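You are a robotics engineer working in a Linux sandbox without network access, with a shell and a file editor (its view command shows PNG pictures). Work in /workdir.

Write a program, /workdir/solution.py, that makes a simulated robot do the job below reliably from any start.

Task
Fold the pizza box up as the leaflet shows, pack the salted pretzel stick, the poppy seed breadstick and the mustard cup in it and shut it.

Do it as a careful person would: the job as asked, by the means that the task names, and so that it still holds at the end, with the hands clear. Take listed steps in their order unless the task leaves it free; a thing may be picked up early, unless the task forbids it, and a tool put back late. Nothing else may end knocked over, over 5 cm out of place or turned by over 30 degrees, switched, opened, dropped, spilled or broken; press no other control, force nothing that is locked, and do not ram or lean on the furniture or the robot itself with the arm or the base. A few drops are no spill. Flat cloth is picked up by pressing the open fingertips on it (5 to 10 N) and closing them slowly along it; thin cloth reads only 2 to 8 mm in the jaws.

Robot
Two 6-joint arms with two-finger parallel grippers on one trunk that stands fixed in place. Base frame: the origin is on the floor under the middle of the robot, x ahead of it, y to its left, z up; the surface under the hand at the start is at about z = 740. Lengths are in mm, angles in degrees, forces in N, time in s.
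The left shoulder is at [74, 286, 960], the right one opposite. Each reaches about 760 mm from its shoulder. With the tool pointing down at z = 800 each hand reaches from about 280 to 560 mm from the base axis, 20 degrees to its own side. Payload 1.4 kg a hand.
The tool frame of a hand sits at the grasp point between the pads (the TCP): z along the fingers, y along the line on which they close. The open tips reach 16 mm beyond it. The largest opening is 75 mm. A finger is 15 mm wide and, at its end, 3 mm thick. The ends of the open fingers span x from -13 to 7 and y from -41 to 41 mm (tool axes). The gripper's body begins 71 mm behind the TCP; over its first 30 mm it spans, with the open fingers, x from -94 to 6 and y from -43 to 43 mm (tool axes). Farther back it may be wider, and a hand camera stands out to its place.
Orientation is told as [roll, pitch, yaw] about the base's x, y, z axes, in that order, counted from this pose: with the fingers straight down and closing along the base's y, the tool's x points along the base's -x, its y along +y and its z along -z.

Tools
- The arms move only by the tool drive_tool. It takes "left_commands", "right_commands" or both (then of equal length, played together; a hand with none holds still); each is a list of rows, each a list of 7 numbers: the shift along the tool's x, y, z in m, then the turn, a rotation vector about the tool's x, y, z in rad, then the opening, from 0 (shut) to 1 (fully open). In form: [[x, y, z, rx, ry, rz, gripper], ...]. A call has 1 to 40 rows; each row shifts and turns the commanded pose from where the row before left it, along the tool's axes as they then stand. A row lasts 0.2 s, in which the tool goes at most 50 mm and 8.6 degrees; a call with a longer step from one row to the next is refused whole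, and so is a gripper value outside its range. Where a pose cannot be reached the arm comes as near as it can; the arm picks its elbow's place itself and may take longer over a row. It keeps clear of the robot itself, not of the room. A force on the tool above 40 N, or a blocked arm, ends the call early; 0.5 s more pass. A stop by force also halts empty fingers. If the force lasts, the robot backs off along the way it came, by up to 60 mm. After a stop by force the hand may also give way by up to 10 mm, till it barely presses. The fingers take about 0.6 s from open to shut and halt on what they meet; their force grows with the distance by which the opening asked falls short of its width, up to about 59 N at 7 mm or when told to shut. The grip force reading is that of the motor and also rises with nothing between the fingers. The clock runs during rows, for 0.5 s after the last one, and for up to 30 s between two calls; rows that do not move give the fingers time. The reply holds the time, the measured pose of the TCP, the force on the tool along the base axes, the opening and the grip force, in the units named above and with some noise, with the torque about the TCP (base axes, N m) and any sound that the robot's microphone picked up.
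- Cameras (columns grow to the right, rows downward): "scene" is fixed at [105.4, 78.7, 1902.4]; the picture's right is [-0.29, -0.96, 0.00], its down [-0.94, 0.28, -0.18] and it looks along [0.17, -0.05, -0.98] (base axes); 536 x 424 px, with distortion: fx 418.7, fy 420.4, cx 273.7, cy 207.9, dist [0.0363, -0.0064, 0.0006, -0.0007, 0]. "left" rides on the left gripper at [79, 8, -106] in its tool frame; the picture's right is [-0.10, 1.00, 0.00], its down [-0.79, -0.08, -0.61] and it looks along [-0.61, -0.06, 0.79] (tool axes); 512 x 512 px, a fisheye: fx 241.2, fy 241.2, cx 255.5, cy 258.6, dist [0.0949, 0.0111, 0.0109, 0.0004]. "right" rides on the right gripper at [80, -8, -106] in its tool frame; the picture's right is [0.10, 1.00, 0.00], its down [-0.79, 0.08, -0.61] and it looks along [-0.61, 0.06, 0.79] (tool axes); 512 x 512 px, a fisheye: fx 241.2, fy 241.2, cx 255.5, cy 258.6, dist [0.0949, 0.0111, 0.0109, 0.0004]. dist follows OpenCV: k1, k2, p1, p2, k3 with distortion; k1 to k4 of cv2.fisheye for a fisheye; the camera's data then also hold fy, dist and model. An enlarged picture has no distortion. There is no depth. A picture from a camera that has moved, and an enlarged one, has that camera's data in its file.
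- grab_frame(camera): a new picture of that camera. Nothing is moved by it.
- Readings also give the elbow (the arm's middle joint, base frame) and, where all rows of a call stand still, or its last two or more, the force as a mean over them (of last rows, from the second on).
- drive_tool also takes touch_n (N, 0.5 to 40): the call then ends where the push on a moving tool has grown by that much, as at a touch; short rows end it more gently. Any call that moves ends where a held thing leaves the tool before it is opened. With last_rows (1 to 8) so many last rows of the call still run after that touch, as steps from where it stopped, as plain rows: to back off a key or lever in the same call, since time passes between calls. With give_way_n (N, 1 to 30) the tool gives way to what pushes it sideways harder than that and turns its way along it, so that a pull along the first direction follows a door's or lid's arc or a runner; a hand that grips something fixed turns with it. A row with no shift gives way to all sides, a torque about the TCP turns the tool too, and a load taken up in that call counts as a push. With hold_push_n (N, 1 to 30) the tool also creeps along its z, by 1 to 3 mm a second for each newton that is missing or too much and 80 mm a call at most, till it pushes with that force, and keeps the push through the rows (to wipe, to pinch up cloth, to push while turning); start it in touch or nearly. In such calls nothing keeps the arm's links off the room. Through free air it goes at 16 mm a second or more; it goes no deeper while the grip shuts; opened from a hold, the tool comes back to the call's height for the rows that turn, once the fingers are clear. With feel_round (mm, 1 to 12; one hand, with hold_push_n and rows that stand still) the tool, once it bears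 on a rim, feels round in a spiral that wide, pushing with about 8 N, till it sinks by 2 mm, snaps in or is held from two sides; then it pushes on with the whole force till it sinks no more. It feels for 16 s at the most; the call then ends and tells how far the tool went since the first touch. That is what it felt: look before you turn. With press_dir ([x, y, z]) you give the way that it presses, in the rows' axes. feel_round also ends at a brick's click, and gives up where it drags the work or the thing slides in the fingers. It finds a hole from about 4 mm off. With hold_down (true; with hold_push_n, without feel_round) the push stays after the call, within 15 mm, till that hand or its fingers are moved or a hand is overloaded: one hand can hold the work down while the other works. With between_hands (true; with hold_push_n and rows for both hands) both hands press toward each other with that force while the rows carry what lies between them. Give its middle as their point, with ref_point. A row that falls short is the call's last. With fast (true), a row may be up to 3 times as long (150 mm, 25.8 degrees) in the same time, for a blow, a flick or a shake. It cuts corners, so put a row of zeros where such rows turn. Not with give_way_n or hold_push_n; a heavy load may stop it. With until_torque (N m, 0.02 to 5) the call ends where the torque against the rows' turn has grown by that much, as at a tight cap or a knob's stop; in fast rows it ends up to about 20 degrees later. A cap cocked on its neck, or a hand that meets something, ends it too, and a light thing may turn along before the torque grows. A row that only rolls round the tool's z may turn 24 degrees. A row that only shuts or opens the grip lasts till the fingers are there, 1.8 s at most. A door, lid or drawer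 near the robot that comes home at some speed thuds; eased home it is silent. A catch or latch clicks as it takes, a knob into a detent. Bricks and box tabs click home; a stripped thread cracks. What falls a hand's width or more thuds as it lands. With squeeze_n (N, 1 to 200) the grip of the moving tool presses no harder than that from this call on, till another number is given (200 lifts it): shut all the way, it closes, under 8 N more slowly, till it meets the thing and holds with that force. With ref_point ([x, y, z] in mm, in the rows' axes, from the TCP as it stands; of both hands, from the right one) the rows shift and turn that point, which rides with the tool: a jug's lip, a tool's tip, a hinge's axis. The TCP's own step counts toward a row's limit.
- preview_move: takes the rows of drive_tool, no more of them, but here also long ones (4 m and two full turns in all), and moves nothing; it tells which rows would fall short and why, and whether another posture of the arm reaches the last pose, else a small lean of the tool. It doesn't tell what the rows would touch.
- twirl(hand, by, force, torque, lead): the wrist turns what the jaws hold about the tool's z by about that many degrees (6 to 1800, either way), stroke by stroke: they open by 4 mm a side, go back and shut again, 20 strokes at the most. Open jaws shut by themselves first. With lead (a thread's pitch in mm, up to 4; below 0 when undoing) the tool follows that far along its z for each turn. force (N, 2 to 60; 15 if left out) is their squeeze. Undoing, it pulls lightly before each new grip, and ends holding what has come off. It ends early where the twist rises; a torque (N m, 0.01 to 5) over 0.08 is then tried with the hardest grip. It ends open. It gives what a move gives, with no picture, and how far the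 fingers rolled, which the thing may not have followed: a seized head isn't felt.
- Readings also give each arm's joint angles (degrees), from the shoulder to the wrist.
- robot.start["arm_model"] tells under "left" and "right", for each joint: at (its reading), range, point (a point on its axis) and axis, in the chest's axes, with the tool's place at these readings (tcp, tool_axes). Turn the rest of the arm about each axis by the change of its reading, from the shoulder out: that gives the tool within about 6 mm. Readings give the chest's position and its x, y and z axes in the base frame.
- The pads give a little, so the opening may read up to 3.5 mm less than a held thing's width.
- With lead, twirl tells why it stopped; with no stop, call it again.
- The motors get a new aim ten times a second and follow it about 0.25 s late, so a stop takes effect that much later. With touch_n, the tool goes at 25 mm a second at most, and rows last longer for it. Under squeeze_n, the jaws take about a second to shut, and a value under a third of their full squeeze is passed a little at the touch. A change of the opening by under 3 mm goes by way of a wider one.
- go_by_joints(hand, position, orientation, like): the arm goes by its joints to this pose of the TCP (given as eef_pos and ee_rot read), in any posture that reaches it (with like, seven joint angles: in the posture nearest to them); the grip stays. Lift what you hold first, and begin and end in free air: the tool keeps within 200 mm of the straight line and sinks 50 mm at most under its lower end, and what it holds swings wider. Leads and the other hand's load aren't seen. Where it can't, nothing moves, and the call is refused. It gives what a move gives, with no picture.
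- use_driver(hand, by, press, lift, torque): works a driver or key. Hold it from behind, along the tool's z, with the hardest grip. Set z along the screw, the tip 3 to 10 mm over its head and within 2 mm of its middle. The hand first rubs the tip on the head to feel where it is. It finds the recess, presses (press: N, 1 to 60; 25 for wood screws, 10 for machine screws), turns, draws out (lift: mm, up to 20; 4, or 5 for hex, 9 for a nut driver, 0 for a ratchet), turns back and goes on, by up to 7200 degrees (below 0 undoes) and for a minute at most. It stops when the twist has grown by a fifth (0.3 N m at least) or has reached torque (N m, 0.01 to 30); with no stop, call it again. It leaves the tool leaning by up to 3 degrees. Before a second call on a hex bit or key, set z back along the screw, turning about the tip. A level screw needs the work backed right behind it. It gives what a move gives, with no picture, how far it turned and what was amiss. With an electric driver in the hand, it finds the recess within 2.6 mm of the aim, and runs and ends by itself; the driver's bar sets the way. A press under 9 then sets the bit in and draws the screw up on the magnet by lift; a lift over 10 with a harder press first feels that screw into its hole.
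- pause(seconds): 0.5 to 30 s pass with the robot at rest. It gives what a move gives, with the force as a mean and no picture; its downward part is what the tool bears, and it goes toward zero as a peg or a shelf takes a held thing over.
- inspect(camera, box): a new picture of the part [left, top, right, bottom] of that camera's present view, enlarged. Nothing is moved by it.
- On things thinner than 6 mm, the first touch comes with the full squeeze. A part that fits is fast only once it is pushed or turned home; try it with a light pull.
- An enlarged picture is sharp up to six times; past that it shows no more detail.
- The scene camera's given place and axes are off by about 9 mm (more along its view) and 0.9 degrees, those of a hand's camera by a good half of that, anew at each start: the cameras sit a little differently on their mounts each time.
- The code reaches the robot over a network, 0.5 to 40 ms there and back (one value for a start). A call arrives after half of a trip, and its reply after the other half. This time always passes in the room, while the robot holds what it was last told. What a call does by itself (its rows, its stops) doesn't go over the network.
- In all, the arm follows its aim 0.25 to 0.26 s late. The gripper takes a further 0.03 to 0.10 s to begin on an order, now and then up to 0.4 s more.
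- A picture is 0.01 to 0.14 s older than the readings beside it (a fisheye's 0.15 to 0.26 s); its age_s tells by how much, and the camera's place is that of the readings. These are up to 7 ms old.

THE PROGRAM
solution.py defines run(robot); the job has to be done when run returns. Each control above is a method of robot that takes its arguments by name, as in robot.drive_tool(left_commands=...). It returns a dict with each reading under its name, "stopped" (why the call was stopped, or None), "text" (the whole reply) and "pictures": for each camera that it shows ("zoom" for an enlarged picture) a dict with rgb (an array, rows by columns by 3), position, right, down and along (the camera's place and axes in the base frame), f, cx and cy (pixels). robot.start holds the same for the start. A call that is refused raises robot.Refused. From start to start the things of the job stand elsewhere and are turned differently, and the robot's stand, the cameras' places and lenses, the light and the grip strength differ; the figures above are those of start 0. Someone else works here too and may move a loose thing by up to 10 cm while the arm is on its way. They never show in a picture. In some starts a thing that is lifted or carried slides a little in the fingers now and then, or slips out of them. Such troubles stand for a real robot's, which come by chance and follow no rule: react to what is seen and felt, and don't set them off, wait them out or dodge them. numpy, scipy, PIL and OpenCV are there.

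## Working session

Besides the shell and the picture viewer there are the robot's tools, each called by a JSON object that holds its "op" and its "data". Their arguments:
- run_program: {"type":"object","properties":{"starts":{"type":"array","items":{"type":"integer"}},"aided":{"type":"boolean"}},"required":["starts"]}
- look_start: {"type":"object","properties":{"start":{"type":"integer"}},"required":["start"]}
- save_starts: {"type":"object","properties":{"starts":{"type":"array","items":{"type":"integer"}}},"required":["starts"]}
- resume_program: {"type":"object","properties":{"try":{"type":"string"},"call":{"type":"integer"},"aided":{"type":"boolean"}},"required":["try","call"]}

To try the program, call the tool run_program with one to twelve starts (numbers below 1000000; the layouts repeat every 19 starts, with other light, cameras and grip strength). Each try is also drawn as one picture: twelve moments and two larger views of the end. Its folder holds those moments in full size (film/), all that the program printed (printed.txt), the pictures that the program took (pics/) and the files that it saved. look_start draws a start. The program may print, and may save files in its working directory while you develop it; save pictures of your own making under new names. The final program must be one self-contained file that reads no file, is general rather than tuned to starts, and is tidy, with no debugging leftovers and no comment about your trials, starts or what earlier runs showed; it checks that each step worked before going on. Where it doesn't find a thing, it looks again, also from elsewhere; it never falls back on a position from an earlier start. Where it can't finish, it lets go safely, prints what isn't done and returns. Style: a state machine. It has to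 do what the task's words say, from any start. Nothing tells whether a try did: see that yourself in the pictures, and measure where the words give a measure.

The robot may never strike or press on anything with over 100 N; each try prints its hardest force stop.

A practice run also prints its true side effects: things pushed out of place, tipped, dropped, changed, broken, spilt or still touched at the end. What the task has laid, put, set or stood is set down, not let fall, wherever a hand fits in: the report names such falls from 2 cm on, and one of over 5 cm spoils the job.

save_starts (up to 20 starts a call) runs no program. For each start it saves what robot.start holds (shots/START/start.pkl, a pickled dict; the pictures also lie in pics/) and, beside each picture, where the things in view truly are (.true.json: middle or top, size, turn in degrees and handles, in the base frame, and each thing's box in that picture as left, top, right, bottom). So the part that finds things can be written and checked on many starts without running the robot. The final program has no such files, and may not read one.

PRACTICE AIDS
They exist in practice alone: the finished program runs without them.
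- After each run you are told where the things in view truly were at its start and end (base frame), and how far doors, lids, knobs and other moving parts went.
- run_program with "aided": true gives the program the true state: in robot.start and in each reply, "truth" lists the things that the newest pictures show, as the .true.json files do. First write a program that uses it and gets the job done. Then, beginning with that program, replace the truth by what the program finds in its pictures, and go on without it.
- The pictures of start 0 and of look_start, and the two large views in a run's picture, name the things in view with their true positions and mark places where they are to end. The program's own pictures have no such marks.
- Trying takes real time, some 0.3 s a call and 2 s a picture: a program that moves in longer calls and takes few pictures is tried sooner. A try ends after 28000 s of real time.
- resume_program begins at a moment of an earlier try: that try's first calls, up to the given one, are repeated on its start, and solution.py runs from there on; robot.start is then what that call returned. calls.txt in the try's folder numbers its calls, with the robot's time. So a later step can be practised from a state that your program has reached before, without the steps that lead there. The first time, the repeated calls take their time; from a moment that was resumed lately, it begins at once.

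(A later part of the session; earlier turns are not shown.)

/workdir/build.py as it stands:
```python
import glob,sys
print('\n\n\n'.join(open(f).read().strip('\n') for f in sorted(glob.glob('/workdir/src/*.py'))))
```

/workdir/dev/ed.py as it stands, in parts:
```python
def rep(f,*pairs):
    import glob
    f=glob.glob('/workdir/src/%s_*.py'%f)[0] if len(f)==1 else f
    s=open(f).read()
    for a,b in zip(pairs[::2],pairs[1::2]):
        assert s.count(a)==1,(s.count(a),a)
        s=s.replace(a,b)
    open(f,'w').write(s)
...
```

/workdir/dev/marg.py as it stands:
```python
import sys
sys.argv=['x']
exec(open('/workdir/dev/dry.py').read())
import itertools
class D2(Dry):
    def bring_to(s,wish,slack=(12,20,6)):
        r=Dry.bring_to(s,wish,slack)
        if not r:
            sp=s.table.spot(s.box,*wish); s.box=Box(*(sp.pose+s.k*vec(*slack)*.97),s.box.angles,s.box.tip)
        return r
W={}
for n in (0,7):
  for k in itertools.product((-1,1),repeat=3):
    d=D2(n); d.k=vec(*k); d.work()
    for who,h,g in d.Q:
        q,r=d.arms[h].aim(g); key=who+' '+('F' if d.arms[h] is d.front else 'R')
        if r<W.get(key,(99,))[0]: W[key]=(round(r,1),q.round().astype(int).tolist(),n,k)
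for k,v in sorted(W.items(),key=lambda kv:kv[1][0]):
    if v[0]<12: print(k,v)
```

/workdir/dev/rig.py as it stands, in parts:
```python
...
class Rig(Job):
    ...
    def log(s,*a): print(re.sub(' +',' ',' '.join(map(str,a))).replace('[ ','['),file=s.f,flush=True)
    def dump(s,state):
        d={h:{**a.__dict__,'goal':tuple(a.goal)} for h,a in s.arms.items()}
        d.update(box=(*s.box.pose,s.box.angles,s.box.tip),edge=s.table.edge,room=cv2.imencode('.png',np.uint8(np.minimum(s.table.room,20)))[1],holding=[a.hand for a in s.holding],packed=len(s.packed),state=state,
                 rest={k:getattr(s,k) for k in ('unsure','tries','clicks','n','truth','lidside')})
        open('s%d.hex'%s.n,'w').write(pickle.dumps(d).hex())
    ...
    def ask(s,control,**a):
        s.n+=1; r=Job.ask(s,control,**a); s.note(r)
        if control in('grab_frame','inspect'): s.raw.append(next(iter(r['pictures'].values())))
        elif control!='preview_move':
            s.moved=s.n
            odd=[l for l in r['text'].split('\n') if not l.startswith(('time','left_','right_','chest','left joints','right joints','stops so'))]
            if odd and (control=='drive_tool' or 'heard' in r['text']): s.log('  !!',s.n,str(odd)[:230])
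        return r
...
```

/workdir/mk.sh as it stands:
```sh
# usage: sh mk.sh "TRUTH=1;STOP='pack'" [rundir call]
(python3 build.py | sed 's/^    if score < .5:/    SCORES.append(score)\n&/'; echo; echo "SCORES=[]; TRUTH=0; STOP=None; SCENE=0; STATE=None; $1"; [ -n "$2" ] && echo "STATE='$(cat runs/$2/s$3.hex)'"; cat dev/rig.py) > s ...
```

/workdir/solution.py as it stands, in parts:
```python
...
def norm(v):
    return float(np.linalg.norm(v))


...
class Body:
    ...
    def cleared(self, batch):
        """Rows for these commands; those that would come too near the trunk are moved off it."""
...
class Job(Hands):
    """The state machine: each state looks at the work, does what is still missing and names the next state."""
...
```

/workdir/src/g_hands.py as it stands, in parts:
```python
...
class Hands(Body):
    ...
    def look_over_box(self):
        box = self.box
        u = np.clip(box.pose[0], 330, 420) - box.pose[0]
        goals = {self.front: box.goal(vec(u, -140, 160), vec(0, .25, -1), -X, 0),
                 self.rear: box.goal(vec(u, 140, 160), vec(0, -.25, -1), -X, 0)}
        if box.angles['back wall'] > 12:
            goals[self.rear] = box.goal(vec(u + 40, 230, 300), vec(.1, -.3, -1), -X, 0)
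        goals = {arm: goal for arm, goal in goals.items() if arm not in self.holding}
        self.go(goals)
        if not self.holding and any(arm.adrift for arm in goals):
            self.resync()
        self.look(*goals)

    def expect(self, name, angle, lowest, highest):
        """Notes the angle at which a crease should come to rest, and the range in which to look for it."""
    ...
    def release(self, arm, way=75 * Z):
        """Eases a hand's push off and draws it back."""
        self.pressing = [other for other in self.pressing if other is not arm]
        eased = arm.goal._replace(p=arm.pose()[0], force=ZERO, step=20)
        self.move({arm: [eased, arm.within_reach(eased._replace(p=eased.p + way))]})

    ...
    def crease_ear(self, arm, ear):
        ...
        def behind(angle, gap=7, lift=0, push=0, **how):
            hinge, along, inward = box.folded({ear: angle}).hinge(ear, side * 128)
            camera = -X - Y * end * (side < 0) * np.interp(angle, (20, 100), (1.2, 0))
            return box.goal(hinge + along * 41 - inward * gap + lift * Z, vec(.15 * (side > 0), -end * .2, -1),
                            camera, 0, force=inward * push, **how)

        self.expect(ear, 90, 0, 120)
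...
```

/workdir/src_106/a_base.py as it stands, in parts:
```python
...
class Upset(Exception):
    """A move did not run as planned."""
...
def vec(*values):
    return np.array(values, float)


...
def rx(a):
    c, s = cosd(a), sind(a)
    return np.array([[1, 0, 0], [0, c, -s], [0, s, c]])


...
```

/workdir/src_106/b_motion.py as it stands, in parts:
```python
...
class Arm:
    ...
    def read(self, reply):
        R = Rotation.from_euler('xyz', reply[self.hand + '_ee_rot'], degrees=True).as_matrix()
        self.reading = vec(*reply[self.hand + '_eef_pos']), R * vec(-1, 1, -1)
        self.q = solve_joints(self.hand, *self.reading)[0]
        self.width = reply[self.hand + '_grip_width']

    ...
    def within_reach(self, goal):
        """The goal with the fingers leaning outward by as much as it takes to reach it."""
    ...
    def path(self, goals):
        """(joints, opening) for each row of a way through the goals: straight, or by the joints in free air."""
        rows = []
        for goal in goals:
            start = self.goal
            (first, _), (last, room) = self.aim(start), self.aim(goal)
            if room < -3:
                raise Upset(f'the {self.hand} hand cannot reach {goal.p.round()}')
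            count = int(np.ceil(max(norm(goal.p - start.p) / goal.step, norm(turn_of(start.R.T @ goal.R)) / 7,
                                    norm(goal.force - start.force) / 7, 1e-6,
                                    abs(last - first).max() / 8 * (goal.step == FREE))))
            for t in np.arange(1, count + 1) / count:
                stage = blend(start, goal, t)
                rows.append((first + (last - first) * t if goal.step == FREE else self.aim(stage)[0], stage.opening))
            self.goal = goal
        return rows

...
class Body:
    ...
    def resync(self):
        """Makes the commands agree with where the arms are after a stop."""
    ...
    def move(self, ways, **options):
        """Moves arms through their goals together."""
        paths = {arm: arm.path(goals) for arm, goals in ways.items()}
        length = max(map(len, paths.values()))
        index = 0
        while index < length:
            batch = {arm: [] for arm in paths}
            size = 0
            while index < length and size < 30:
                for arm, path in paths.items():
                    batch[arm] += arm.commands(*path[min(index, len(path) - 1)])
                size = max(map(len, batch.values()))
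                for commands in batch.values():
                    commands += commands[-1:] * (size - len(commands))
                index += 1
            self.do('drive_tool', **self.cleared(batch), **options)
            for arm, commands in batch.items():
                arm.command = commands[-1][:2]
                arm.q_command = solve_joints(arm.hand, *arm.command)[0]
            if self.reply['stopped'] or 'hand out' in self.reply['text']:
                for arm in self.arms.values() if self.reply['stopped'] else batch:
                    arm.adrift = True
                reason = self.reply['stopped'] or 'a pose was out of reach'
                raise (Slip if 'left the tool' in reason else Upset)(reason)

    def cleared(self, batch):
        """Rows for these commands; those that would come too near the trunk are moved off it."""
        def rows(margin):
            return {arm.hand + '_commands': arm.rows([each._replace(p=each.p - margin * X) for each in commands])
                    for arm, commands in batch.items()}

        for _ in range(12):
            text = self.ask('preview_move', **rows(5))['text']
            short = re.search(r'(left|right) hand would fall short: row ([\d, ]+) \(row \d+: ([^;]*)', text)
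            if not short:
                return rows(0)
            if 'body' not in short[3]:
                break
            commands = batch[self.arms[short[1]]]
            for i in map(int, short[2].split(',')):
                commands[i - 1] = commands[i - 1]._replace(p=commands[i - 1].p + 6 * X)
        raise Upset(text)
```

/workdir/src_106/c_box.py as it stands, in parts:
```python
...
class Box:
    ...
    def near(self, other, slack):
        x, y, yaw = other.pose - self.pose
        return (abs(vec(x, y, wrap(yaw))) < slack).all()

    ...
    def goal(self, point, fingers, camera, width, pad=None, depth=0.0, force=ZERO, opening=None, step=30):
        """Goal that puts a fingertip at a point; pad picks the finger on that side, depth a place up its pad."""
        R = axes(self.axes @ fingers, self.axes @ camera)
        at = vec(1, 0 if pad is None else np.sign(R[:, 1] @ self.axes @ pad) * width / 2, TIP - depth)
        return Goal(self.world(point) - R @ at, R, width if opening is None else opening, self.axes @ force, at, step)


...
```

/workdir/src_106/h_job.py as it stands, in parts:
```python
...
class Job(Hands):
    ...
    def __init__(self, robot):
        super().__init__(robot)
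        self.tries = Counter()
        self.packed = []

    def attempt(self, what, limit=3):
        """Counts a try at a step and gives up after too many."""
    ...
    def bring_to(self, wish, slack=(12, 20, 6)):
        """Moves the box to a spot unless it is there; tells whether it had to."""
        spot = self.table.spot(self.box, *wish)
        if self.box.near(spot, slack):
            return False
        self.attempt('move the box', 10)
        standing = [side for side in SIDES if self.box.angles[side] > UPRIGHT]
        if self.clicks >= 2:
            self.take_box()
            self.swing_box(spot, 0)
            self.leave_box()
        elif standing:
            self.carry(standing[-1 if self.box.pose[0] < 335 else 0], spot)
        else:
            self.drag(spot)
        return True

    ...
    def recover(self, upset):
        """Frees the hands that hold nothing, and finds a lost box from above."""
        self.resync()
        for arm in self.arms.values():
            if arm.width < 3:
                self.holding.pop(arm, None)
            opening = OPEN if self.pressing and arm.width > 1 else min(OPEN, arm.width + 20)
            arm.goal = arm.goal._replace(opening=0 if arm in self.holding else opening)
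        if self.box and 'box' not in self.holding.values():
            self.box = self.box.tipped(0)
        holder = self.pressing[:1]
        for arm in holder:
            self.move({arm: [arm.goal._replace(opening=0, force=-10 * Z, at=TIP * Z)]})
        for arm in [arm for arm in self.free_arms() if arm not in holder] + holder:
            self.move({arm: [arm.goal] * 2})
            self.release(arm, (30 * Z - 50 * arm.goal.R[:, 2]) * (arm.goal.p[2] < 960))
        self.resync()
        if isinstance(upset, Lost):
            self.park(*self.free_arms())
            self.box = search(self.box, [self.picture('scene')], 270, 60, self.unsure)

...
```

{"op": "resume_program", "data": {"try": "106_start96", "call": 309}}

```text
start 96: the program crashed; ended at 376 s after 15 calls; force stops 0; side effects: snack box front is still touched; picture: runs/113_start96/film.png
truly, at the start (base frame, mm): pizza box middle [328.0, -178.0, 741.0], turned 3.0 degrees; salted pretzel stick middle [377.0, -477.0, 766.0], turned 18.0 degrees; pizza box inside top [328.0, -176.0, 743.0], turned 3.0 degrees; poppy seed breadstick middle [396.0, -544.0, 766.0], turned 13.0 degrees; mustard cup middle [423.0, 388.0, 755.0], turned -149.0 degrees; pizza box inner wall middle [337.0, -362.0, 741.0], turned to 0.0 degrees (shut 90.0, open 0.0); pizza box wall top middle [336.0, -334.0, 741.0], turned to -0.0 degrees (shut 90.0, open 0.0); pizza box back wall middle [322.0, -51.0, 741.0], turned to -0.0 degrees (shut 90.0, open 0.0); pizza box lid middle [317.0, 71.0, 741.0], turned to 0.0 degrees (shut 90.0, open 0.0); pizza box front wall middle [334.0, -305.0, 741.0], turned to -0.0 degrees (shut 90.0, open 0.0); pizza box left back ear middle [201.0, -57.0,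 741.0], turned to 0.0 degrees (shut 90.0, open 0.0); pizza box left lid wing middle [204.0, 69.0, 741.0], turned to 0.0 degrees (shut 90.0, open 0.0); pizza box left front ear middle [213.0, -311.0, 741.0], turned to -0.0 degrees (shut 90.0, open 0.0); white serving board middle [386.0, -511.0, 746.0], turned -74.0 degrees; pizza box right lid wing middle [429.0, 80.0, 741.0], turned to 0.0 degrees (shut 90.0, open 0.0); pizza box right back ear middle [444.0, -45.0, 741.0], turned to 0.0 degrees (shut 90.0, open 0.0)
truly, at the end (base frame, mm): pizza box middle [408.0, -62.0, 742.0], turned 5.0 degrees; salted pretzel stick middle [377.0, -477.0, 766.0], turned 18.0 degrees; pizza box inside top [408.0, -60.0, 744.0], turned 5.0 degrees; mustard cup middle [423.0, 388.0, 755.0], turned -149.0 degrees; pizza box front wall middle [419.0, -188.0, 741.0], turned to 0.3 degrees (shut 90.0, open 0.0); pizza box wall top middle [421.0, -217.0, 741.0], turned to 0.4 degrees (shut 90.0, open 0.0); pizza box inner wall middle [423.0, -246.0, 742.0], turned to -0.0 degrees (shut 90.0, open 0.0); pizza box left front ear middle [343.0, -171.0, 773.0], turned to 80.2 degrees (shut 90.0, open 0.0); pizza box right front ear middle [494.0, -159.0, 775.0], turned to 78.3 degrees (shut 90.0, open 0.0); pizza box left side middle [307.0, -70.0, 767.0], turned to 77.8 degrees (shut 90.0, open 0.0); pizza box right side middle [513.0, -53.0, 766.0], turned to 71.2 degrees (shut 90.0, open 0.0); pizza box left back ear middle [327.0, 30.0, 774.0], turned to 90.4 degrees (shut 90.0, open 0.0); pizza box right back ear middle [478.0, 40.0, 776.0], turned to 95.5 degrees (shut 90.0, open 0.0); pizza box back wall middle [398.0, 65.0, 742.0], turned to -0.8 degrees (shut 90.0, open 0.0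); pizza box lid middle [388.0, 187.0, 742.0], turned to 0.4 degrees (shut 90.0, open 0.0); leaflet middle [673.0, 70.0, 873.0], turned -87.0 degrees
truly, parts that move: pizza box inner wall turns from 90 (shut) to 0 (open) degrees: 0 at the start, 0 to 0 on the way, -0 at the end; pizza box wall top turns from 90 (shut) to 0 (open) degrees: -0 at the start, -0 to 0.4 on the way, 0.4 at the end; pizza box back wall turns from 90 (shut) to 0 (open) degrees: -0 at the start, -0.8 to -0 on the way, -0.8 at the end; pizza box lid turns from 90 (shut) to 0 (open) degrees: 0 at the start, 0 to 0.4 on the way, 0.4 at the end; pizza box front wall turns from 90 (shut) to 0 (open) degrees: -0 at the start, -0 to 0.3 on the way, 0.3 at the end; pizza box left back ear turns from 90 (shut) to 0 (open) degrees: 0 at the start, 0 to 90.5 on the way, 90.4 at the end; pizza box left lid wing turns from 90 (shut) to 0 (open) degrees: 0 at the start, 0 to 0 on the way, 0 at the end; pizza box left front ear turns from 90 (shut) to 0 (open) degrees: -0 at the start, -0 to 80.3 on the way, 80.2 at the end
[301.9 -83.3 899.3] [-63.  53.  46.  78.   6. -27.]
 back []
[-0. -1. -0.] preview ['left hand would fall short: row 6, 7, 8, 9, 10, 11, 12, 13, 14, 15, 16 (row 6: the arm would meet the other arm; short by 5.0 mm and 0.0 degrees; no clear posture reaches']
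  drive ['left hand out of reach, approached as far as the arm can: row 6 (row 6: the arm would meet the other arm; short by 5.0 mm and 0.0 degrees)'] [302.8 -86.5 900.6] [-63.  54.  45.  79.   6. -27.]
 back []
[0. 0. 1.] preview ['left hand would fall short: row 12, 14, 16 (row 12: joint 4 at its end (1 is at the shoulder); short by 5.0 mm and 0.0 degrees; no clear posture reaches the last pose fro']
  drive ['left hand out of reach, approached as far as the arm can: row 12 (row 12: joint 4 at its end (1 is at the shoulder); short by 4.0 mm and 0.0 degrees)'] [306.8 -75.1 954.2] [-62.  49.  41.  85.   7. -28.]
 back []
[1. 0. 0.] preview ['left hand would fall short: row 16 (row 16: joint 4 at its end (1 is at the shoulder); short by 4.0 mm and 0.0 degrees; no clear posture reaches the last pose from here; ']
  drive ['left hand out of reach, approached as far as the arm can: row 16 (row 16: joint 4 at its end (1 is at the shoulder); short by 5.0 mm and 0.0 degrees)'] [399.5 -95.1 901.1] [-54.  65.  23.  79.   7. -35.]
Traceback (most recent call last):
  File "solution.py", line 1910, in run
    L.adrift=True; b.resync(); goto(home)
                               ~~~~^^^^^^
  File "solution.py", line 1903, in goto
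    b.do('drive_tool',left_commands=L.rows([Goal(L.command[0]+(p-L.command[0])*k/4,R0,75) for k in (1,2,3,4)])); L.command=p,R0; print(' back',odd(b.reply['text']))
    ~~~~^^^^^^^^^^^^^^^^^^^^^^^^^^^^^^^^^^^^^^^^^^^^^^^^^^^^^^^^^^^^^^^^^^^^^^^^^^^^^^^^^^^^^^^^^^^^^^^^^^^^^^^
  File "solution.py", line 317, in do
    self.reply = self.ask(control, **arguments)
                 ~~~~~~~~^^^^^^^^^^^^^^^^^^^^^^
  File "solution.py", line 312, in ask
    reply = getattr(self.robot, control)(**arguments)
Refused: row 1 steps farther than a row can; nothing moved
```

```bash
cd /workdir && sed -n 400,590p src/g_hands.py; sed -n 1,45p src/a_base.py; cat dev/ed.py; for r in runs/106_*; do awk '{print $4}' $r/calls.txt | uniq -c | awk '$2=="preview_move" && $1>1' | wc -l; done | xargs
```

```text
        together((0, 91), (24, 42), 0)
        self.box = self.box.tipped(24)
        self.move({rear: [on_flap(24, 42, OPEN)] * 2 + [on_flap(24, 42, OPEN, 95)]})

    def on_wing(self, wing, angle, opening=0, back=0, **how):
        hinge, out, _ = self.box.folded({wing: angle}).hinge(wing, 308)
        up = self.box.hinge('lid')[1]
        return self.box.goal(hinge + out * 33 + up * back, -up, -out, opening, **how)

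    def look_along_lid(self):
        hinge, up, inward = self.box.hinge('flap')
        self.go({self.rear: self.box.goal(hinge + up * 70 + X * 50, -up - .15 * inward, inward - X, OPEN)})
        self.look(self.rear)

    def crease_wing(self, wing):
        arm, start = self.rear, self.box.angles[wing]
        self.move({arm: [self.on_wing(wing, start, 60, 100, step=FREE)]})
        self.grip(arm, self.on_wing(wing, start, 60))
        self.expect(wing, 88, 0, 108)
        self.move({arm: [self.on_wing(wing, angle) for angle in between(start, 154, 7)]})
        self.wait(7)
        if arm.width > 1 and norm(arm.lag()) < 12:
            del self.unsure[wing]
        self.move({arm: [self.on_wing(wing, angle) for angle in (135, 120, 105, 90)]
                   + [self.on_wing(wing, 90, 25)] * 2 + [self.on_wing(wing, 90, 25, 100)]})

    def crease_flap(self):
        box, arm, start = self.box, self.rear, self.box.angles['flap']

        def on_flap(angle, opening=0, back=0, push=0, **how):
            share = min(1, (158 - angle) / box.lid_angle())
            state = box.folded({'flap': angle, **{name: box.angles[name] * share for name in ('back wall', 'lid')}})
            hinge, out, _ = state.hinge('flap')
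            return state.goal(hinge + out * (16 + back), .6 * X - out, -X, opening,
                              force=-state.hinge('lid')[2] * push, **how)

        self.move({arm: [on_flap(start, OPEN, 70, step=FREE)]})
        self.grip(arm, on_flap(start, OPEN))
        self.expect('flap', 70, 0, 96)
        self.move({arm: [on_flap(angle, push=.9) for angle in between(start, 120, 7)]})
        self.wait(7)
        self.move({arm: [on_flap(angle) for angle in (105, 90, 72)] + [on_flap(72, 25)] * 2 + [on_flap(72, 25, 60)]})

    # Packing

    def spot_thing(self, arm, thing):
        return find_thing(self.view(arm), thing, self.box)

    def need_room(self, pick):
        """Breaks off if the box is in the way of a pick and would be less so at another spot."""
        if in_the_way(self.box, pick):
            best = min(SPARE_SPOTS, key=lambda wish: in_the_way(self.table.spot(self.box, *wish), pick))
            if best != self.pack_spot:
                self.pack_spot = best
                raise Upset('the box is in the way')

    def close_in(self, arm, find, thing):
        """Nears a thing until two looks agree on its place; None if it is not there."""
        for lifts in (150, 90), (60,), (90,), (60,), (90,), (60,):
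            pick = plan_grasp(arm, thing, find, self.box)[0]
            self.need_room(pick)
            for lift in lifts:
                self.go({arm: raised(pick, lift, opening=OPEN)})
            before, find = find, self.spot_thing(arm, thing)
            if not find or lift < 90 and norm(find.foot - before.foot) < 10:
                return find
        return None

    def seek(self, thing):
        """Looks for a thing from above: on its own side of the table, in the tray, and on the other side."""
        own, other = (self.arms[hand] for hand in HANDS[::thing.side])
        places = [(arm, vec(x, arm.side * y, 1000)) for arm in (own, other) for x, y in LOOKOUTS]
        places.insert(3, (own, self.box.world(vec(0, -20, 190))))
        for arm, place in places:
            self.go({arm: Goal(place, axes(-Z, -X), OPEN)})
            find = self.spot_thing(arm, thing)
            find = find and self.close_in(arm, find, thing)
            if find:
                return arm, find
        self.need_room(self.box.goal(vec(0, 290, 0), -Z, -X, OPEN))
        raise Upset(f'the {thing.name} is not in sight')

    def pick_up(self, arm, find, thing):
        """Grips a thing gently and lifts it if the opening suits its width."""
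        pick, place = plan_grasp(arm, thing, find, self.box)
        opening = thing.width + (10 if in_tray(self.box, find.foot) else 22)
        self.move({arm: [raised(pick, 45, opening=opening), pick._replace(opening=opening)]})
        self.move({arm: [pick] * 3}, squeeze_n=thing.squeeze)
        if thing.width - 14 < arm.width < thing.width + 5:
            self.holding[arm] = Load(thing, pick, place, self.box)
            self.move({arm: [raised(pick, 30, step=8), raised(pick, 70, step=20)]})
        else:
            self.open_and_rise(arm, pick, opening)

    def open_and_rise(self, arm, goal, opening):
        self.holding.pop(arm, None)
        self.move({arm: [goal._replace(opening=opening)] * 3})
        self.move({arm: [raised(goal, 80, opening=opening, step=15), raised(goal, 90, opening=OPEN)]}, squeeze_n=200)

    def ferry(self, arm, goal):
        """Takes the held thing to a goal, above the walls and, where it is in the way, the lid."""
        start, way = arm.goal, []
        height = max(start.p[2], goal.p[2])
        if max(self.box.local(start.p)[1], self.box.local(goal.p)[1]) > 150:
            height = self.box.world(self.box.place(RIM, RIM_PANEL))[:, 2].max() + 50
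        first, last = (arm.within_reach(raised(end, height - end.p[2], step=25)) for end in (start, goal))
        for q in np.linspace(arm.aim(first)[0], arm.aim(last)[0], 6)[1:]:
            p, R = true_pose(arm.hand, arm.cal, q)
            dip = self.holding[arm].thing.length / 2 * norm(cross(R @ goal.R[2], Z))
            way.append(arm.within_reach(Goal(vec(*p[:2], height + dip), R, 0, step=FREE)))
        self.move({arm: [first, *way, goal._replace(step=25)]})

    def put_back(self, arm):
        """Sets the held thing down where it was taken."""
        thing, pick, *_ = self.holding[arm]
        self.ferry(arm, raised(pick, 70))
        self.move({arm: [pick._replace(step=6)]})
        self.open_and_rise(arm, pick, thing.width + 10)

    def put_down(self, arm):
        """Sets the held thing down at its place in the tray; tells whether it lies there."""
        thing, _, place, planned = self.holding[arm]

        def over_place(lift, **how):
            p, R = self.box.world(planned.local(place.p)), self.box.axes @ planned.axes.T @ place.R
            return Goal(p + lift * Z, R, 0, **how)

        self.ferry(arm, raised(place, 80))
        self.wait(.5)
        self.look(arm)
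        if min(arm.aim(over_place(lift))[1] for lift in (0, 80)) < -1:
            self.put_back(arm)
            return False
        self.move({arm: [over_place(80), over_place(20, step=15), over_place(0, step=5)]})
        held = arm.width > thing.width / 2
        self.open_and_rise(arm, over_place(0), thing.width + 10)
        find = self.spot_thing(arm, thing)
        return held and (not find or well_placed(thing, find, self.box))

    # Shutting

    def lower_lid(self):
        """Brings the lid over till its wings are inside the side walls; returns the angle of its crease."""
        box = self.box
        creased = box.angles['lid'] > 30
        self.hold(self.front, vec(0, -97, 56), rx(42) @ -Z, 15, 3 * Y, slack=5)
        self.expect('back wall', 47, 10, 88)
        self.expect('lid', 38, 2, 92)
        if creased:
            self.raise_back_wall(box)
        else:
            self.crease_lid(box)
        self.release(self.front, -60 * self.front.goal.R[:, 2])
        return min(box.angles['lid'], AJAR) if creased else AJAR

    def crease_lid(self, box):
        """Pushes the lid from behind; the rear hand stays on it."""
        arm, start = self.rear, box.lid_angle()

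        def behind(angle, gap=0, back=0, **how):
            wall = np.interp(angle, (start, 90 + 1.8 * max(box.angles['lid'], 0)), (box.angles['back wall'], 90))
            hinge, out, inward = box.folded({'back wall': wall, 'lid': angle - wall}).hinge('lid')
            radius = np.interp(angle, (70, 110, 155), (165, 140, 115))
            push = min((angle - start) * .02, 1) + np.interp(angle, (92, 112, 140, 155), (0, .8, 1.1, .9))
            return box.goal(hinge + out * (radius + back) - inward * (4 + gap),
                            rx(np.interp(angle, (30, 90, 150), (18, 40, 50))) @ -Y + .4 * X, -X, 0,
                            force=push * (inward - .4 * out), **how)

        self.move({arm: [box.goal(vec(0, 330, 260), rx(50) @ -Y + .5 * X, -X, 0, step=FREE),
                         behind(start, 25, 70, step=FREE), behind(start, 25, step=20), behind(start)]})
        for stage in np.array_split(between(start, 155, 6), (180 - start) // 25):
            self.move({arm: [behind(angle) for angle in stage]})
            if norm(arm.lag()) > 25:
                raise Upset('the lid does not follow')

    def raise_back_wall(self, box):
        """Pushes the back wall upright under a lid that is already creased; the rear hand stays on the wall's top."""
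        arm, start = self.rear, box.angles['back wall']

        def behind(angle, gap=0, lift=0, press=0, **how):
            hinge, out, inward = box.folded({'back wall': angle}).hinge('lid')
            return box.goal(hinge + out * 9 - inward * (4 + gap) + lift * Z, vec(.1, -.8, -1), -X, 0,
                            force=inward * min((angle - start) * .1, 3) - Z * press, **how)

        self.move({arm: [behind(start, 90, 110, step=FREE), behind(start, 20, step=20), behind(start, step=5)]})
        self.move({arm: [*map(behind, between(start, 90, 5)), behind(90, press=3)]})
        if norm(arm.lag()) > 10:
            raise Upset('the back wall does not follow')
        self.pressing.append(arm)

    def tuck_flap(self, first):
"""Folds a pizza box from its flat blank, packs two bread sticks and a mustard cup and shuts it.

The flat blank serves as the target on which both arms and their cameras are calibrated. From then on a hinged
model of the blank is fitted to the pictures after every fold, which tells where the box stands and how far each
crease has stayed folded. Card springs back, so each crease is bent past its angle and held there for a while.
"""
import re
from collections import Counter, namedtuple
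from contextlib import suppress
from copy import copy
from itertools import product
from operator import itemgetter

import cv2
import numpy as np
from scipy.spatial.transform import Rotation

X, Y, Z = np.eye(3)
ZERO = np.zeros(3)
HANDS = ('left', 'right')
TABLE = 740.0


class Upset(Exception):
    """A move did not run as planned."""


class Lost(Upset):
    """The box is not where the hands look for it."""


class Slip(Upset):
    """What lay between the fingers has left them."""


class GiveUp(Exception):
    """A step cannot be finished."""


# ---------------------------------------------------------------- geometry

def vec(*values):
    return np.array(values, float)


def rep(f,*pairs):
    import glob
    f=glob.glob('/workdir/src/%s_*.py'%f)[0] if len(f)==1 else f
    s=open(f).read()
    for a,b in zip(pairs[::2],pairs[1::2]):
        assert s.count(a)==1,(s.count(a),a)
        s=s.replace(a,b)
    open(f,'w').write(s)
def cut(f,a,b,new):
    import glob
    f=glob.glob('/workdir/src/%s_*.py'%f)[0] if len(f)==1 else f
    s=open(f).read(); assert s.count(a)==1,(s.count(a),a); i=s.index(a); j=s.index(b,i+1) if b else len(s)
    open(f,'w').write(s[:i]+new+s[j:])
0 0 2 0 7 0 7 0 3 0
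```

```bash
cd /workdir && cat > e.py <<'E'
exec(open('dev/ed.py').read())
rep('a','''class GiveUp(Exception):''','''class Cramped(Upset):
    """A pose is out of reach or too near the robot itself."""


class GiveUp(Exception):''')
rep('b',"raise Upset(f'the {self.hand} hand cannot reach","raise Cramped(f'the {self.hand} hand cannot reach",
'''            if self.reply['stopped'] or 'hand out' in self.reply['text']:
                for arm in self.arms.values() if self.reply['stopped'] else batch:
                    arm.adrift = True
                reason = self.reply['stopped'] or 'a pose was out of reach'
                raise (Slip if 'left the tool' in reason else Upset)(reason)
''','''            stopped = self.reply['stopped']
            if stopped or 'hand out' in self.reply['text']:
                for arm in self.arms.values() if stopped else batch:
                    arm.adrift = True
                if not stopped:
                    raise Cramped('a hand fell short of its pose')
                raise (Slip if 'left the tool' in stopped else Upset)(stopped)
''',
'''too near the trunk are moved off it."""''','''too near the trunk or the other arm are moved off it."""''',
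'''            if 'body' not in short[3]:
                break
            commands = batch[self.arms[short[1]]]
            for i in map(int, short[2].split(',')):
                commands[i - 1] = commands[i - 1]._replace(p=commands[i - 1].p + 6 * X)
        raise Upset(text)''','''            if 'body' not in short[3] and 'other arm' not in short[3]:
                break
            arm = self.arms[short[1]]
            commands, away = batch[arm], X if 'body' in short[3] else arm.side * Y
            for i in map(int, short[2].split(',')):
                commands[i - 1] = commands[i - 1]._replace(p=commands[i - 1].p + 6 * away)
        raise Cramped(text)''')
rep('g','''            return box.goal(hinge + along * 41 - inward * gap + lift * Z, vec(.15 * (side > 0), -end * .2, -1),
                            camera, 0, force=inward * push, **how)
''','''            point, fingers = hinge + along * 41 - inward * gap + lift * Z, vec(.15 * (side > 0), -end * .2, -1)
            return arm.within_reach(box.goal(point, fingers, camera, 0, force=inward * push, **how))
''',
'''            return box.goal(hinge + out * (radius + back) - inward * (4 + gap),
                            rx(np.interp(angle, (30, 90, 150), (18, 40, 50))) @ -Y + .4 * X, -X, 0,
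                            force=push * (inward - .4 * out), **how)
''','''            fingers = rx(np.interp(angle, (30, 90, 150), (18, 40, 50))) @ -Y + .4 * X
            return arm.within_reach(box.goal(hinge + out * (radius + back) - inward * (4 + gap), fingers, -X, 0,
                                             force=push * (inward - .4 * out), **how))
''')
rep('h','''        self.packed = []
''','''        self.packed = []
        self.cramped = False   # the hands lacked room where the box now stands
''',
'''        if self.box.near(spot, slack):
            return False
''','''        cramped, self.cramped = self.cramped, False
        if self.box.near(spot, 3 if cramped else slack):
            return False
''',
'''        self.resync()
        for arm in self.arms.values():
            if arm.width < 3:''','''        self.resync()
        self.cramped = isinstance(upset, Cramped)
        for arm in self.arms.values():
            if arm.width < 3:''',
'''            self.release(arm, (30 * Z - 50 * arm.goal.R[:, 2]) * (arm.goal.p[2] < 960))
''','''            way = 30 * Z - 50 * arm.goal.R[:, 2] + 40 * arm.side * Y * self.cramped
            self.release(arm, way * (arm.goal.p[2] < 960))
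''')
E
python3 e.py && sh mk.sh "SCENE=0" && python3 dev/dry.py 2>&1 | grep -v "{}" | grep -v "{'sight_from .': ([^)]*)}"; python3 dev/marg.py | head -12; sed -i 's/vec(\*slack)\*.97/vec(*slack)*(.97 if slack[0]!=35 else .3)/' dev/marg.py; python3 dev/marg.py | head -5
```

```text
sweep_over F (-30.2, [-32, 77, 22, 84, -25, -71], 7, (1, -1, -1))
pinch_up F (-13.7, [-39, 75, 22, 85, -2, -56], 7, (1, -1, -1))
carry F (-10.8, [-32, 72, 22, 81, -27, -70], 7, (1, -1, -1))
sight_from F (np.float64(-0.4), [11, -14, 115, 63, 19, 118], 0, (1, 1, 1))
roll_inner_wall F (np.float64(0.1), [15, 47, 69, 88, -49, -32], 7, (1, 1, -1))
look_over_box R (2.0, [-6, 38, 36, 86, -19, -6], 0, (1, 1, -1))
ferry R (2.0, [35, 46, 36, 86, 1, -111], 7, (1, -1, 1))
look_along_lid R (np.float64(2.1), [16, -13, 90, 86, 12, -97], 7, (1, 1, 1))
crease_ear R (2.2, [-20, 66, 36, 66, -9, 16], 0, (1, 1, -1))
sight_from R (np.float64(2.4), [14, -13, 115, 61, 18, 116], 7, (1, 1, 1))
open_and_rise R (2.7, [55, 62, 38, 76, 4, 48], 7, (-1, 1, 1))
seek F (np.float64(3.3), [-20, 24, 70, 85, 0, 20], 0, (-1, -1, -1))
sight_from F (np.float64(-0.4), [11, -14, 115, 63, 19, 118], 0, (1, 1, 1))
roll_inner_wall F (np.float64(0.1), [15, 47, 69, 88, -49, -32], 7, (1, 1, -1))
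sweep_over F (1.4, [24, 70, 33, 79, 25, 67], 0, (1, 1, 1))
look_over_box R (2.0, [-6, 38, 36, 86, -19, -6], 0, (1, 1, -1))
ferry R (2.0, [35, 46, 36, 86, 1, -111], 7, (1, -1, 1))
```

```bash
cd /workdir && cat >> dev/rig.py <<'E'
def _cleared(s,batch):
    l,r=s.arms.values()
    if globals().get('MARGIN') and s.table and norm(l.goal.p-r.goal.p)<450:
        who=[f.function for f in _inspect.stack(0)[1:6] if f.function not in('persist','move','go','grip')][0]
        for m in (30,15):
            hits=[]
            for name in ('in','+x','-x','+z'):
                rows={a.hand+'_commands':a.rows([c._replace(p=c.p+m*{'in':-a.side*Y/len(batch),'+x':X,'-x':-X,'+z':Z}[name]) for c in cs]) for a,cs in batch.items()}
                if 'other arm' in s.ask('preview_move',**rows)['text']: hits.append(name)
            if not hits: break
            s.log(' NEAR',s.n,who,[a.hand for a in batch],m,hits)
    return Job.cleared(s,batch)
Rig.cleared=_cleared
E
sh mk.sh "SCENE=0;MARGIN=1" && sed -i "s/rx(-39)/rx(-39 if self.tries['start the front wall']>1 else -18)/" solution.py
```

```text
(no output)
```

{"op": "run_program", "data": {"starts": [96,102,100], "aided": true}}

```text
start 96: the program ran to its end; ended at 828 s after 1332 calls; force stops 0; side effects: none; picture: runs/114_start96/film.png
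truly, at the start (base frame, mm): pizza box middle [328.0, -178.0, 741.0], turned 3.0 degrees; salted pretzel stick middle [377.0, -477.0, 766.0], turned 18.0 degrees; pizza box inside top [328.0, -176.0, 743.0], turned 3.0 degrees; poppy seed breadstick middle [396.0, -544.0, 766.0], turned 13.0 degrees; mustard cup middle [423.0, 388.0, 755.0], turned -149.0 degrees; pizza box inner wall middle [337.0, -362.0, 741.0], turned to 0.0 degrees (shut 90.0, open 0.0); pizza box wall top middle [336.0, -334.0, 741.0], turned to -0.0 degrees (shut 90.0, open 0.0); pizza box back wall middle [322.0, -51.0, 741.0], turned to -0.0 degrees (shut 90.0, open 0.0); pizza box lid middle [317.0, 71.0, 741.0], turned to 0.0 degrees (shut 90.0, open 0.0); pizza box front wall middle [334.0, -305.0, 741.0], turned to -0.0 degrees (shut 90.0, open 0.0); pizza box left back ear middle [201.0, -57.0, 741.0], turned to 0.0 degrees (shut 90.0, open 0.0); pizza box left lid wing middle [204.0, 69.0, 741.0], turned to 0.0 degrees (shut 90.0, open 0.0); pizza box left front ear middle [213.0, -311.0, 741.0], turned to -0.0 degrees (shut 90.0, open 0.0); white serving board middle [386.0, -511.0, 746.0], turned -74.0 degrees; pizza box right lid wing middle [429.0, 80.0, 741.0], turned to 0.0 degrees (shut 90.0, open 0.0); pizza box right back ear middle [444.0, -45.0, 741.0], turned to 0.0 degrees (shut 90.0, open 0.0)
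truly, at the end (base frame, mm): pizza box middle [395.0, -52.0, 741.0], turned -4.0 degrees; pizza box inside top [395.0, -51.0, 743.0], turned -4.0 degrees; white serving board middle [386.0, -510.0, 746.0], turned -74.0 degrees; pizza box wall top middle [388.0, -151.0, 793.0], turned to 86.2 degrees (shut 90.0, open 0.0); pizza box front wall middle [388.0, -154.0, 767.0], turned to 89.4 degrees (shut 90.0, open 0.0); pizza box inner wall middle [388.0, -147.0, 768.0], turned to 93.0 degrees (shut 90.0, open 0.0); pizza box lid flap middle [388.0, -142.0, 771.0], turned to 87.2 degrees (shut 90.0, open 0.0)
truly, parts that move: pizza box inner wall turns from 90 (shut) to 0 (open) degrees: 0 at the start, 0 to 109 on the way, 93 at the end; pizza box wall top turns from 90 (shut) to 0 (open) degrees: -0 at the start, -0 to 97.1 on the way, 86.2 at the end; pizza box back wall turns from 90 (shut) to 0 (open) degrees: -0 at the start, -3.3 to 90.6 on the way, 87.5 at the end; pizza box lid turns from 90 (shut) to 0 (open) degrees: 0 at the start, -1.9 to 92.5 on the way, 92.5 at the end; pizza box front wall turns from 90 (shut) to 0 (open) degrees: -0 at the start, -0 to 93.4 on the way, 89.4 at the end; pizza box left back ear turns from 90 (shut) to 0 (open) degrees: 0 at the start, -0.1 to 156.9 on the way, 89.5 at the end; pizza box left lid wing turns from 90 (shut) to 0 (open) degrees: 0 at the start, 0 to 150.1 on the way, 88.4 at the end; pizza box left front ear turns from 90 (shut) to 0 (open) degrees: -0 at the start, -0.1 to 140.3 on the way, 89.6 at the end
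UPSET 575 the left hand cannot reach [295. -69. 871.]
dict_values([1, 6, 4, 6, 2, 3, 2, 4, 2]) t 828 cpu 52 clicks 2

start 102: the program ran to its end; ended at 814 s after 1255 calls; force stops 0; side effects: none; picture: runs/114_start102/film.png
truly, at the start (base frame, mm): pizza box middle [317.0, -1.0, 741.0], turned -177.0 degrees; salted pretzel stick middle [325.0, -539.0, 766.0], turned -107.0 degrees; pizza box inside top [317.0, -3.0, 743.0], turned -177.0 degrees; poppy seed breadstick middle [259.0, -516.0, 766.0], turned -112.0 degrees; mustard cup middle [292.0, 266.0, 755.0], turned 135.0 degrees; pizza box lid flap middle [334.0, -367.0, 741.0], turned to 0.0 degrees (shut 90.0, open 0.0); pizza box right side middle [195.0, -7.0, 741.0], turned to 0.0 degrees (shut 90.0, open 0.0); white serving board middle [292.0, -527.0, 746.0], turned 161.0 degrees; pizza box front wall middle [311.0, 126.0, 741.0], turned to -0.0 degrees (shut 90.0, open 0.0); pizza box right front ear middle [189.0, 120.0, 741.0], turned to -0.0 degrees (shut 90.0, open 0.0); pizza box back wall middle [323.0, -128.0, 741.0], turned to -0.0 degrees (shut 90.0, open 0.0); pizza box wall top middle [309.0, 155.0, 741.0], turned to -0.0 degrees (shut 90.0, open 0.0); pizza box right back ear middle [201.0, -134.0, 741.0], turned to 0.0 degrees (shut 90.0, open 0.0); pizza box left side middle [439.0, 5.0, 741.0], turned to 0.0 degrees (shut 90.0, open 0.0); pizza box inner wall middle [308.0, 183.0, 741.0], turned to 0.0 degrees (shut 90.0, open 0.0); pizza box lid middle [329.0, -250.0, 741.0], turned to 0.0 degrees (shut 90.0, open 0.0)
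truly, at the end (base frame, mm): pizza box middle [386.0, 54.0, 741.0], turned -176.0 degrees; pizza box inside top [386.0, 53.0, 743.0], turned -176.0 degrees; white serving board middle [292.0, -527.0, 746.0], turned 161.0 degrees; pizza box wall top middle [379.0, 153.0, 793.0], turned to 88.5 degrees (shut 90.0, open 0.0); pizza box front wall middle [379.0, 156.0, 767.0], turned to 89.4 degrees (shut 90.0, open 0.0); pizza box inner wall middle [380.0, 149.0, 768.0], turned to 90.7 degrees (shut 90.0, open 0.0); pizza box lid flap middle [380.0, 144.0, 772.0], turned to 87.2 degrees (shut 90.0, open 0.0)
truly, parts that move: pizza box lid flap turns from 90 (shut) to 0 (open) degrees: 0 at the start, -21 to 119.4 on the way, 87.2 at the end; pizza box right side turns from 90 (shut) to 0 (open) degrees: 0 at the start, 0 to 135.8 on the way, 89.3 at the end; pizza box front wall turns from 90 (shut) to 0 (open) degrees: -0 at the start, -0 to 92.7 on the way, 89.4 at the end; pizza box right front ear turns from 90 (shut) to 0 (open) degrees: -0 at the start, -2.8 to 142.1 on the way, 89.6 at the end; pizza box back wall turns from 90 (shut) to 0 (open) degrees: -0 at the start, -3.4 to 90.5 on the way, 87.5 at the end; pizza box wall top turns from 90 (shut) to 0 (open) degrees: -0 at the start, -0 to 97.7 on the way, 88.5 at the end; pizza box right back ear turns from 90 (shut) to 0 (open) degrees: 0 at the start, -2.8 to 151.7 on the way, 89.5 at the end; pizza box left side turns from 90 (shut) to 0 (open) degrees: 0 at the start, 0 to 139 on the way, 89.3 at the end
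UPSET 504 the right hand cannot reach [300.  44. 871.]
dict_values([1, 6, 3, 7, 2, 3, 2, 4, 2]) t 814 cpu 50 clicks 2

start 100: the program ran to its end; ended at 951 s after 1464 calls; force stops 0; side effects: none; picture: runs/114_start100/film.png
truly, at the start (base frame, mm): pizza box middle [478.0, -25.0, 741.0], turned -26.0 degrees; salted pretzel stick middle [498.0, -445.0, 766.0], turned -164.0 degrees; pizza box inside top [479.0, -23.0, 743.0], turned -26.0 degrees; poppy seed breadstick middle [481.0, -377.0, 766.0], turned -169.0 degrees; mustard cup middle [523.0, 475.0, 755.0], turned 107.0 degrees; pizza box inner wall middle [397.0, -191.0, 741.0], turned to 0.0 degrees (shut 90.0, open 0.0); pizza box wall top middle [410.0, -165.0, 741.0], turned to -0.0 degrees (shut 90.0, open 0.0); pizza box front wall middle [423.0, -139.0, 741.0], turned to -0.0 degrees (shut 90.0, open 0.0); pizza box left front ear middle [313.0, -86.0, 741.0], turned to -0.0 degrees (shut 90.0, open 0.0); pizza box left side middle [369.0, 29.0, 741.0], turned to 0.0 degrees (shut 90.0, open 0.0); pizza box right front ear middle [532.0, -193.0, 741.0], turned to -0.0 degrees (shut 90.0, open 0.0); pizza box left back ear middle [425.0, 143.0, 741.0], turned to 0.0 degrees (shut 90.0, open 0.0); white serving board middle [489.0, -411.0, 746.0], turned 104.0 degrees; pizza box right side middle [588.0, -79.0, 741.0], turned to 0.0 degrees (shut 90.0, open 0.0); pizza box back wall middle [534.0, 89.0, 741.0], turned to -0.0 degrees (shut 90.0, open 0.0); pizza box left lid wing middle [489.0, 251.0, 741.0], turned to 0.0 degrees (shut 90.0, open 0.0)
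truly, at the end (base frame, mm): pizza box middle [368.0, -63.0, 741.0], turned -6.0 degrees; pizza box inside top [368.0, -62.0, 743.0], turned -6.0 degrees; white serving board middle [489.0, -411.0, 746.0], turned 104.0 degrees; pizza box wall top middle [357.0, -161.0, 793.0], turned to 88.4 degrees (shut 90.0, open 0.0); pizza box front wall middle [357.0, -165.0, 767.0], turned to 89.4 degrees (shut 90.0, open 0.0); pizza box inner wall middle [358.0, -158.0, 768.0], turned to 90.8 degrees (shut 90.0, open 0.0); pizza box lid flap middle [358.0, -153.0, 769.0], turned to 86.6 degrees (shut 90.0, open 0.0)
truly, parts that move: pizza box inner wall turns from 90 (shut) to 0 (open) degrees: 0 at the start, 0 to 109.1 on the way, 90.8 at the end; pizza box wall top turns from 90 (shut) to 0 (open) degrees: -0 at the start, -0 to 93.4 on the way, 88.4 at the end; pizza box front wall turns from 90 (shut) to 0 (open) degrees: -0 at the start, -0 to 92.7 on the way, 89.4 at the end; pizza box left front ear turns from 90 (shut) to 0 (open) degrees: -0 at the start, -3 to 139 on the way, 89.6 at the end; pizza box left side turns from 90 (shut) to 0 (open) degrees: 0 at the start, 0 to 136 on the way, 89.4 at the end; pizza box right front ear turns from 90 (shut) to 0 (open) degrees: -0 at the start, -4.9 to 146.4 on the way, 89.6 at the end; pizza box left back ear turns from 90 (shut) to 0 (open) degrees: 0 at the start, -3 to 153.8 on the way, 89.5 at the end; pizza box right side turns from 90 (shut) to 0 (open) degrees: 0 at the start, 0 to 137 on the way, 89.4 at the end
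UPSET 649 the left hand cannot reach [286. -55. 871.]
UPSET 729 stopped in row 9 (left hand): the held thing left the tool; the commanded pose is now the 
dict_values([1, 8, 5, 7, 2, 3, 2, 4, 2]) t 951 cpu 69 clicks 2
```

```bash
cd /workdir && for s in 96 102 100; do echo == $s; grep -E "NEAR|crease_f l|crease_f r|UPSET|carry" runs/114_start$s/log.txt | head -50 | cut -c1-150; done; sed -n '/UPSET 649/,/UPSET 729/p' runs/114_start100/log.txt | grep -E "look|hold" | cut -c1-170
```

```text
== 96
 220 carry r(100 -45 86) L(-2 0 -1) F(0 0 -1)3 w45.1 
 224 carry r(97 -44 25) L(2 -1 1) F(1 0 -1)7 w1.9 box=(400, -59, 1, 0)
 226 carry r(99 -44 86) L(-1 -1 0) F(0 0 0)3 w45.4 fs=82
 569 crease_f l(-99 56 96) L(1 -1 0) F(0 0 0)8 w45.1 H17 
 575 crease_f l(-100 58 23) L(2 -40 83) F(0 0 1)2 w2.2 H18 
UPSET 575 Cramped('the left hand cannot reach [295. -69. 871.]') crease_front_wall
 617 carry r(-98 -45 88) L(0 0 -2) F(1 0 -2)3 w45.1 
 621 carry r(-97 -45 26) L(-2 0 -1) F(0 0 0)4 w1.9 box=(404, -54, 1, 0)
 623 carry r(-98 -45 88) L(0 0 -3) F(0 0 -2)3 w45.4 ns=78
 643 crease_f l(-98 56 95) L(1 -1 0) F(0 0 0)1 w44.9 H19 
 655 crease_f l(-100 10 117) L(2 -3 0) F(0 -2 2)12 w2.2 H19 bw=-3 fw=38 nfe=83 box=(404, -76, 1, 39)
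 662 crease_f l(-98 40 78) L(1 -3 -1) F(0 -1 -1)5 w1.9 H19 fw=21 nfe=79 box=(403, -61, 1, 21)
 674 crease_f l(-98 55 96) L(0 0 -1) F(0 0 -1)2 w44.9 bw=0 fw=19 ns=78 box=(404, -57, 0, 0)
 1041 crease_f l(-3 394 151) L(3 0 3) F(1 0 0)2 w74.9 
 1053 crease_f l(-2 306 124) L(2 -2 -1) F(0 0 -1)2 w2.2 flap=120
 1060 crease_f l(0 306 192) L(0 -1 -2) F(0 0 -1)4 w25.0 flap=70
== 102
 NEAR 115 pinch_up ['left'] 30 ['in']
 NEAR 126 pinch_up ['left'] 30 ['in']
 200 carry l(98 -45 85) L(0 0 0) F(0 0 0)7 w45.0 
 204 carry l(96 -44 24) L(2 -1 2) F(0 0 0)4 w2.2 box=(390, 30, 176, 0)
 206 carry l(99 -46 86) L(-1 1 0) F(0 0 0)3 w45.0 fs=82
 498 crease_f r(-98 56 96) L(1 -1 -1) F(0 0 0)3 w45.4 H21 
 504 crease_f r(-99 57 23) L(1 -39 82) F(0 0 1)1 w2.2 H20 
UPSET 504 Cramped('the right hand cannot reach [300. 44. 871.]') crease_front_wall
 546 carry l(-97 -45 85) L(-2 0 0) F(0 0 0)7 w45.4 
 550 carry l(-99 -48 21) L(0 3 4) F(-1 0 3)1 w2.2 box=(393, 32, 176, 0)
 552 carry l(-98 -48 88) L(-1 3 -3) F(0 0 -1)3 w44.6 ns=80
 572 crease_f r(-100 55 98) L(2 0 -3) F(1 -1 -1)6 w45.0 H21 
 584 crease_f r(-99 9 115) L(2 -2 1) F(0 -2 3)10 w2.2 H21 fw=38 nfe=82 bw=-3 box=(394, 54, 176, 38)
 591 crease_f r(-99 37 77) L(2 0 0) F(0 0 0)6 w2.2 H22 fw=21 nfe=80 box=(393, 39, 176, 21)
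 603 crease_f r(-98 54 98) L(0 1 -2) F(0 -1 -1)4 w45.4 ns=80 fw=19 bw=0 box=(393, 33, 176, 0)
 680 carry l(-98 -48 85) L(0 3 1) F(-1 0 1)6 w45.0 
 684 carry l(-98 -49 25) L(-1 4 0) F(-1 0 1)7 w2.2 box=(389, 56, 176, 1)
 686 carry l(-97 -49 86) L(-1 4 -1) F(-1 1 1)3 w45.0 ns=80
 960 crease_f r(0 393 158) L(0 -2 3) F(0 -1 0)3 w74.9 
 972 crease_f r(1 302 130) L(-1 -1 -2) F(-1 0 -1)6 w2.2 flap=119
 979 crease_f r(-2 303 194) L(2 -2 0) F(0 0 1)6 w25.2 flap=70
== 100
 NEAR 137 pinch_up ['right'] 30 ['in']
 NEAR 160 pinch_up ['right'] 30 ['in']
 230 carry r(-99 -45 84) L(1 0 1) F(0 0 1)5 w44.8 
 234 carry r(-97 -46 26) L(-2 1 0) F(0 0 0)5 w2.2 box=(340, -56, -4, 1)
 236 carry r(-97 -44 86) L(-2 -1 -1) F(0 0 0)2 w45.2 ns=80
 394 carry r(-98 -43 87) L(-1 -2 -1) F(0 0 -1)2 w45.0 
 398 carry r(-100 -46 24) L(2 1 2) F(0 0 0)4 w2.2 box=(368, -63, -1, 0)
 400 carry r(-98 -44 87) L(-1 -1 -1) F(0 0 -1)3 w45.4 ns=80
 643 crease_f l(-95 57 94) L(-2 -2 1) F(-1 0 1)4 w45.0 H23 
 649 crease_f l(-98 59 20) L(1 -41 85) F(-1 0 3)0 w2.2 H22 
UPSET 649 Cramped('the left hand cannot reach [286. -55. 871.]') crease_front_wall
 691 carry r(-100 -44 86) L(1 -1 -1) F(0 0 -1)2 w45.0 
 695 carry r(-99 -45 24) L(1 0 2) F(0 0 1)2 w2.2 
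 697 carry r(-98 -44 86) L(0 -1 -1) F(0 0 -1)3 w45.1 ns=80
 717 crease_f l(-96 57 94) L(-2 -2 2) F(0 0 0)4 w45.1 H22 
 729 crease_f l(-91 -7 120) L(-7 14 -3) F(-1 0 3)4 w0.0 H3 ns=80
UPSET 729 Slip('stopped in row 9 (left hand): the held thing left the tool; the commanded pose is now the measured one') crease_front_wall
 781 crease_f l(-98 54 96) L(0 1 0) F(0 0 0)2 w44.9 H24 
 793 crease_f l(-99 8 116) L(1 -1 1) F(0 -2 2)14 w2.2 H23 fw=38 nfe=82 bw=-3 box=(368, -85, -1, 38)
 800 crease_f l(-97 39 77) L(0 -2 1) F(0 0 0)6 w2.2 H23 fw=20 nfe=78 box=(368, -70, -1, 20)
 812 crease_f l(-97 54 97) L(0 1 -2) F(0 0 -1)3 w45.1 ns=80 bw=0 box=(370, -66, -2, 0)
 1167 crease_f l(0 392 155) L(0 0 2) F(-1 0 0)2 w74.6 
 1179 crease_f l(2 306 128) L(-2 -3 -3) F(-1 -1 -1)7 w2.2 flap=120
 1186 crease_f l(1 304 192) L(-1 -1 -1) F(0 0 0)5 w25.1 flap=70
 look 687 [384. -54.9 0.2] fw=0 ERR [14.2 8.1 2. ] ns+3 fbe+3 | 
 look 705 [383. -56.7 0.1] ERR [13.8 7. 1.9] fbe+3 | 
 711 hold r(-9 -123 9) L(4 -1 -6) F(0 1 -20)24 w0.0 
```

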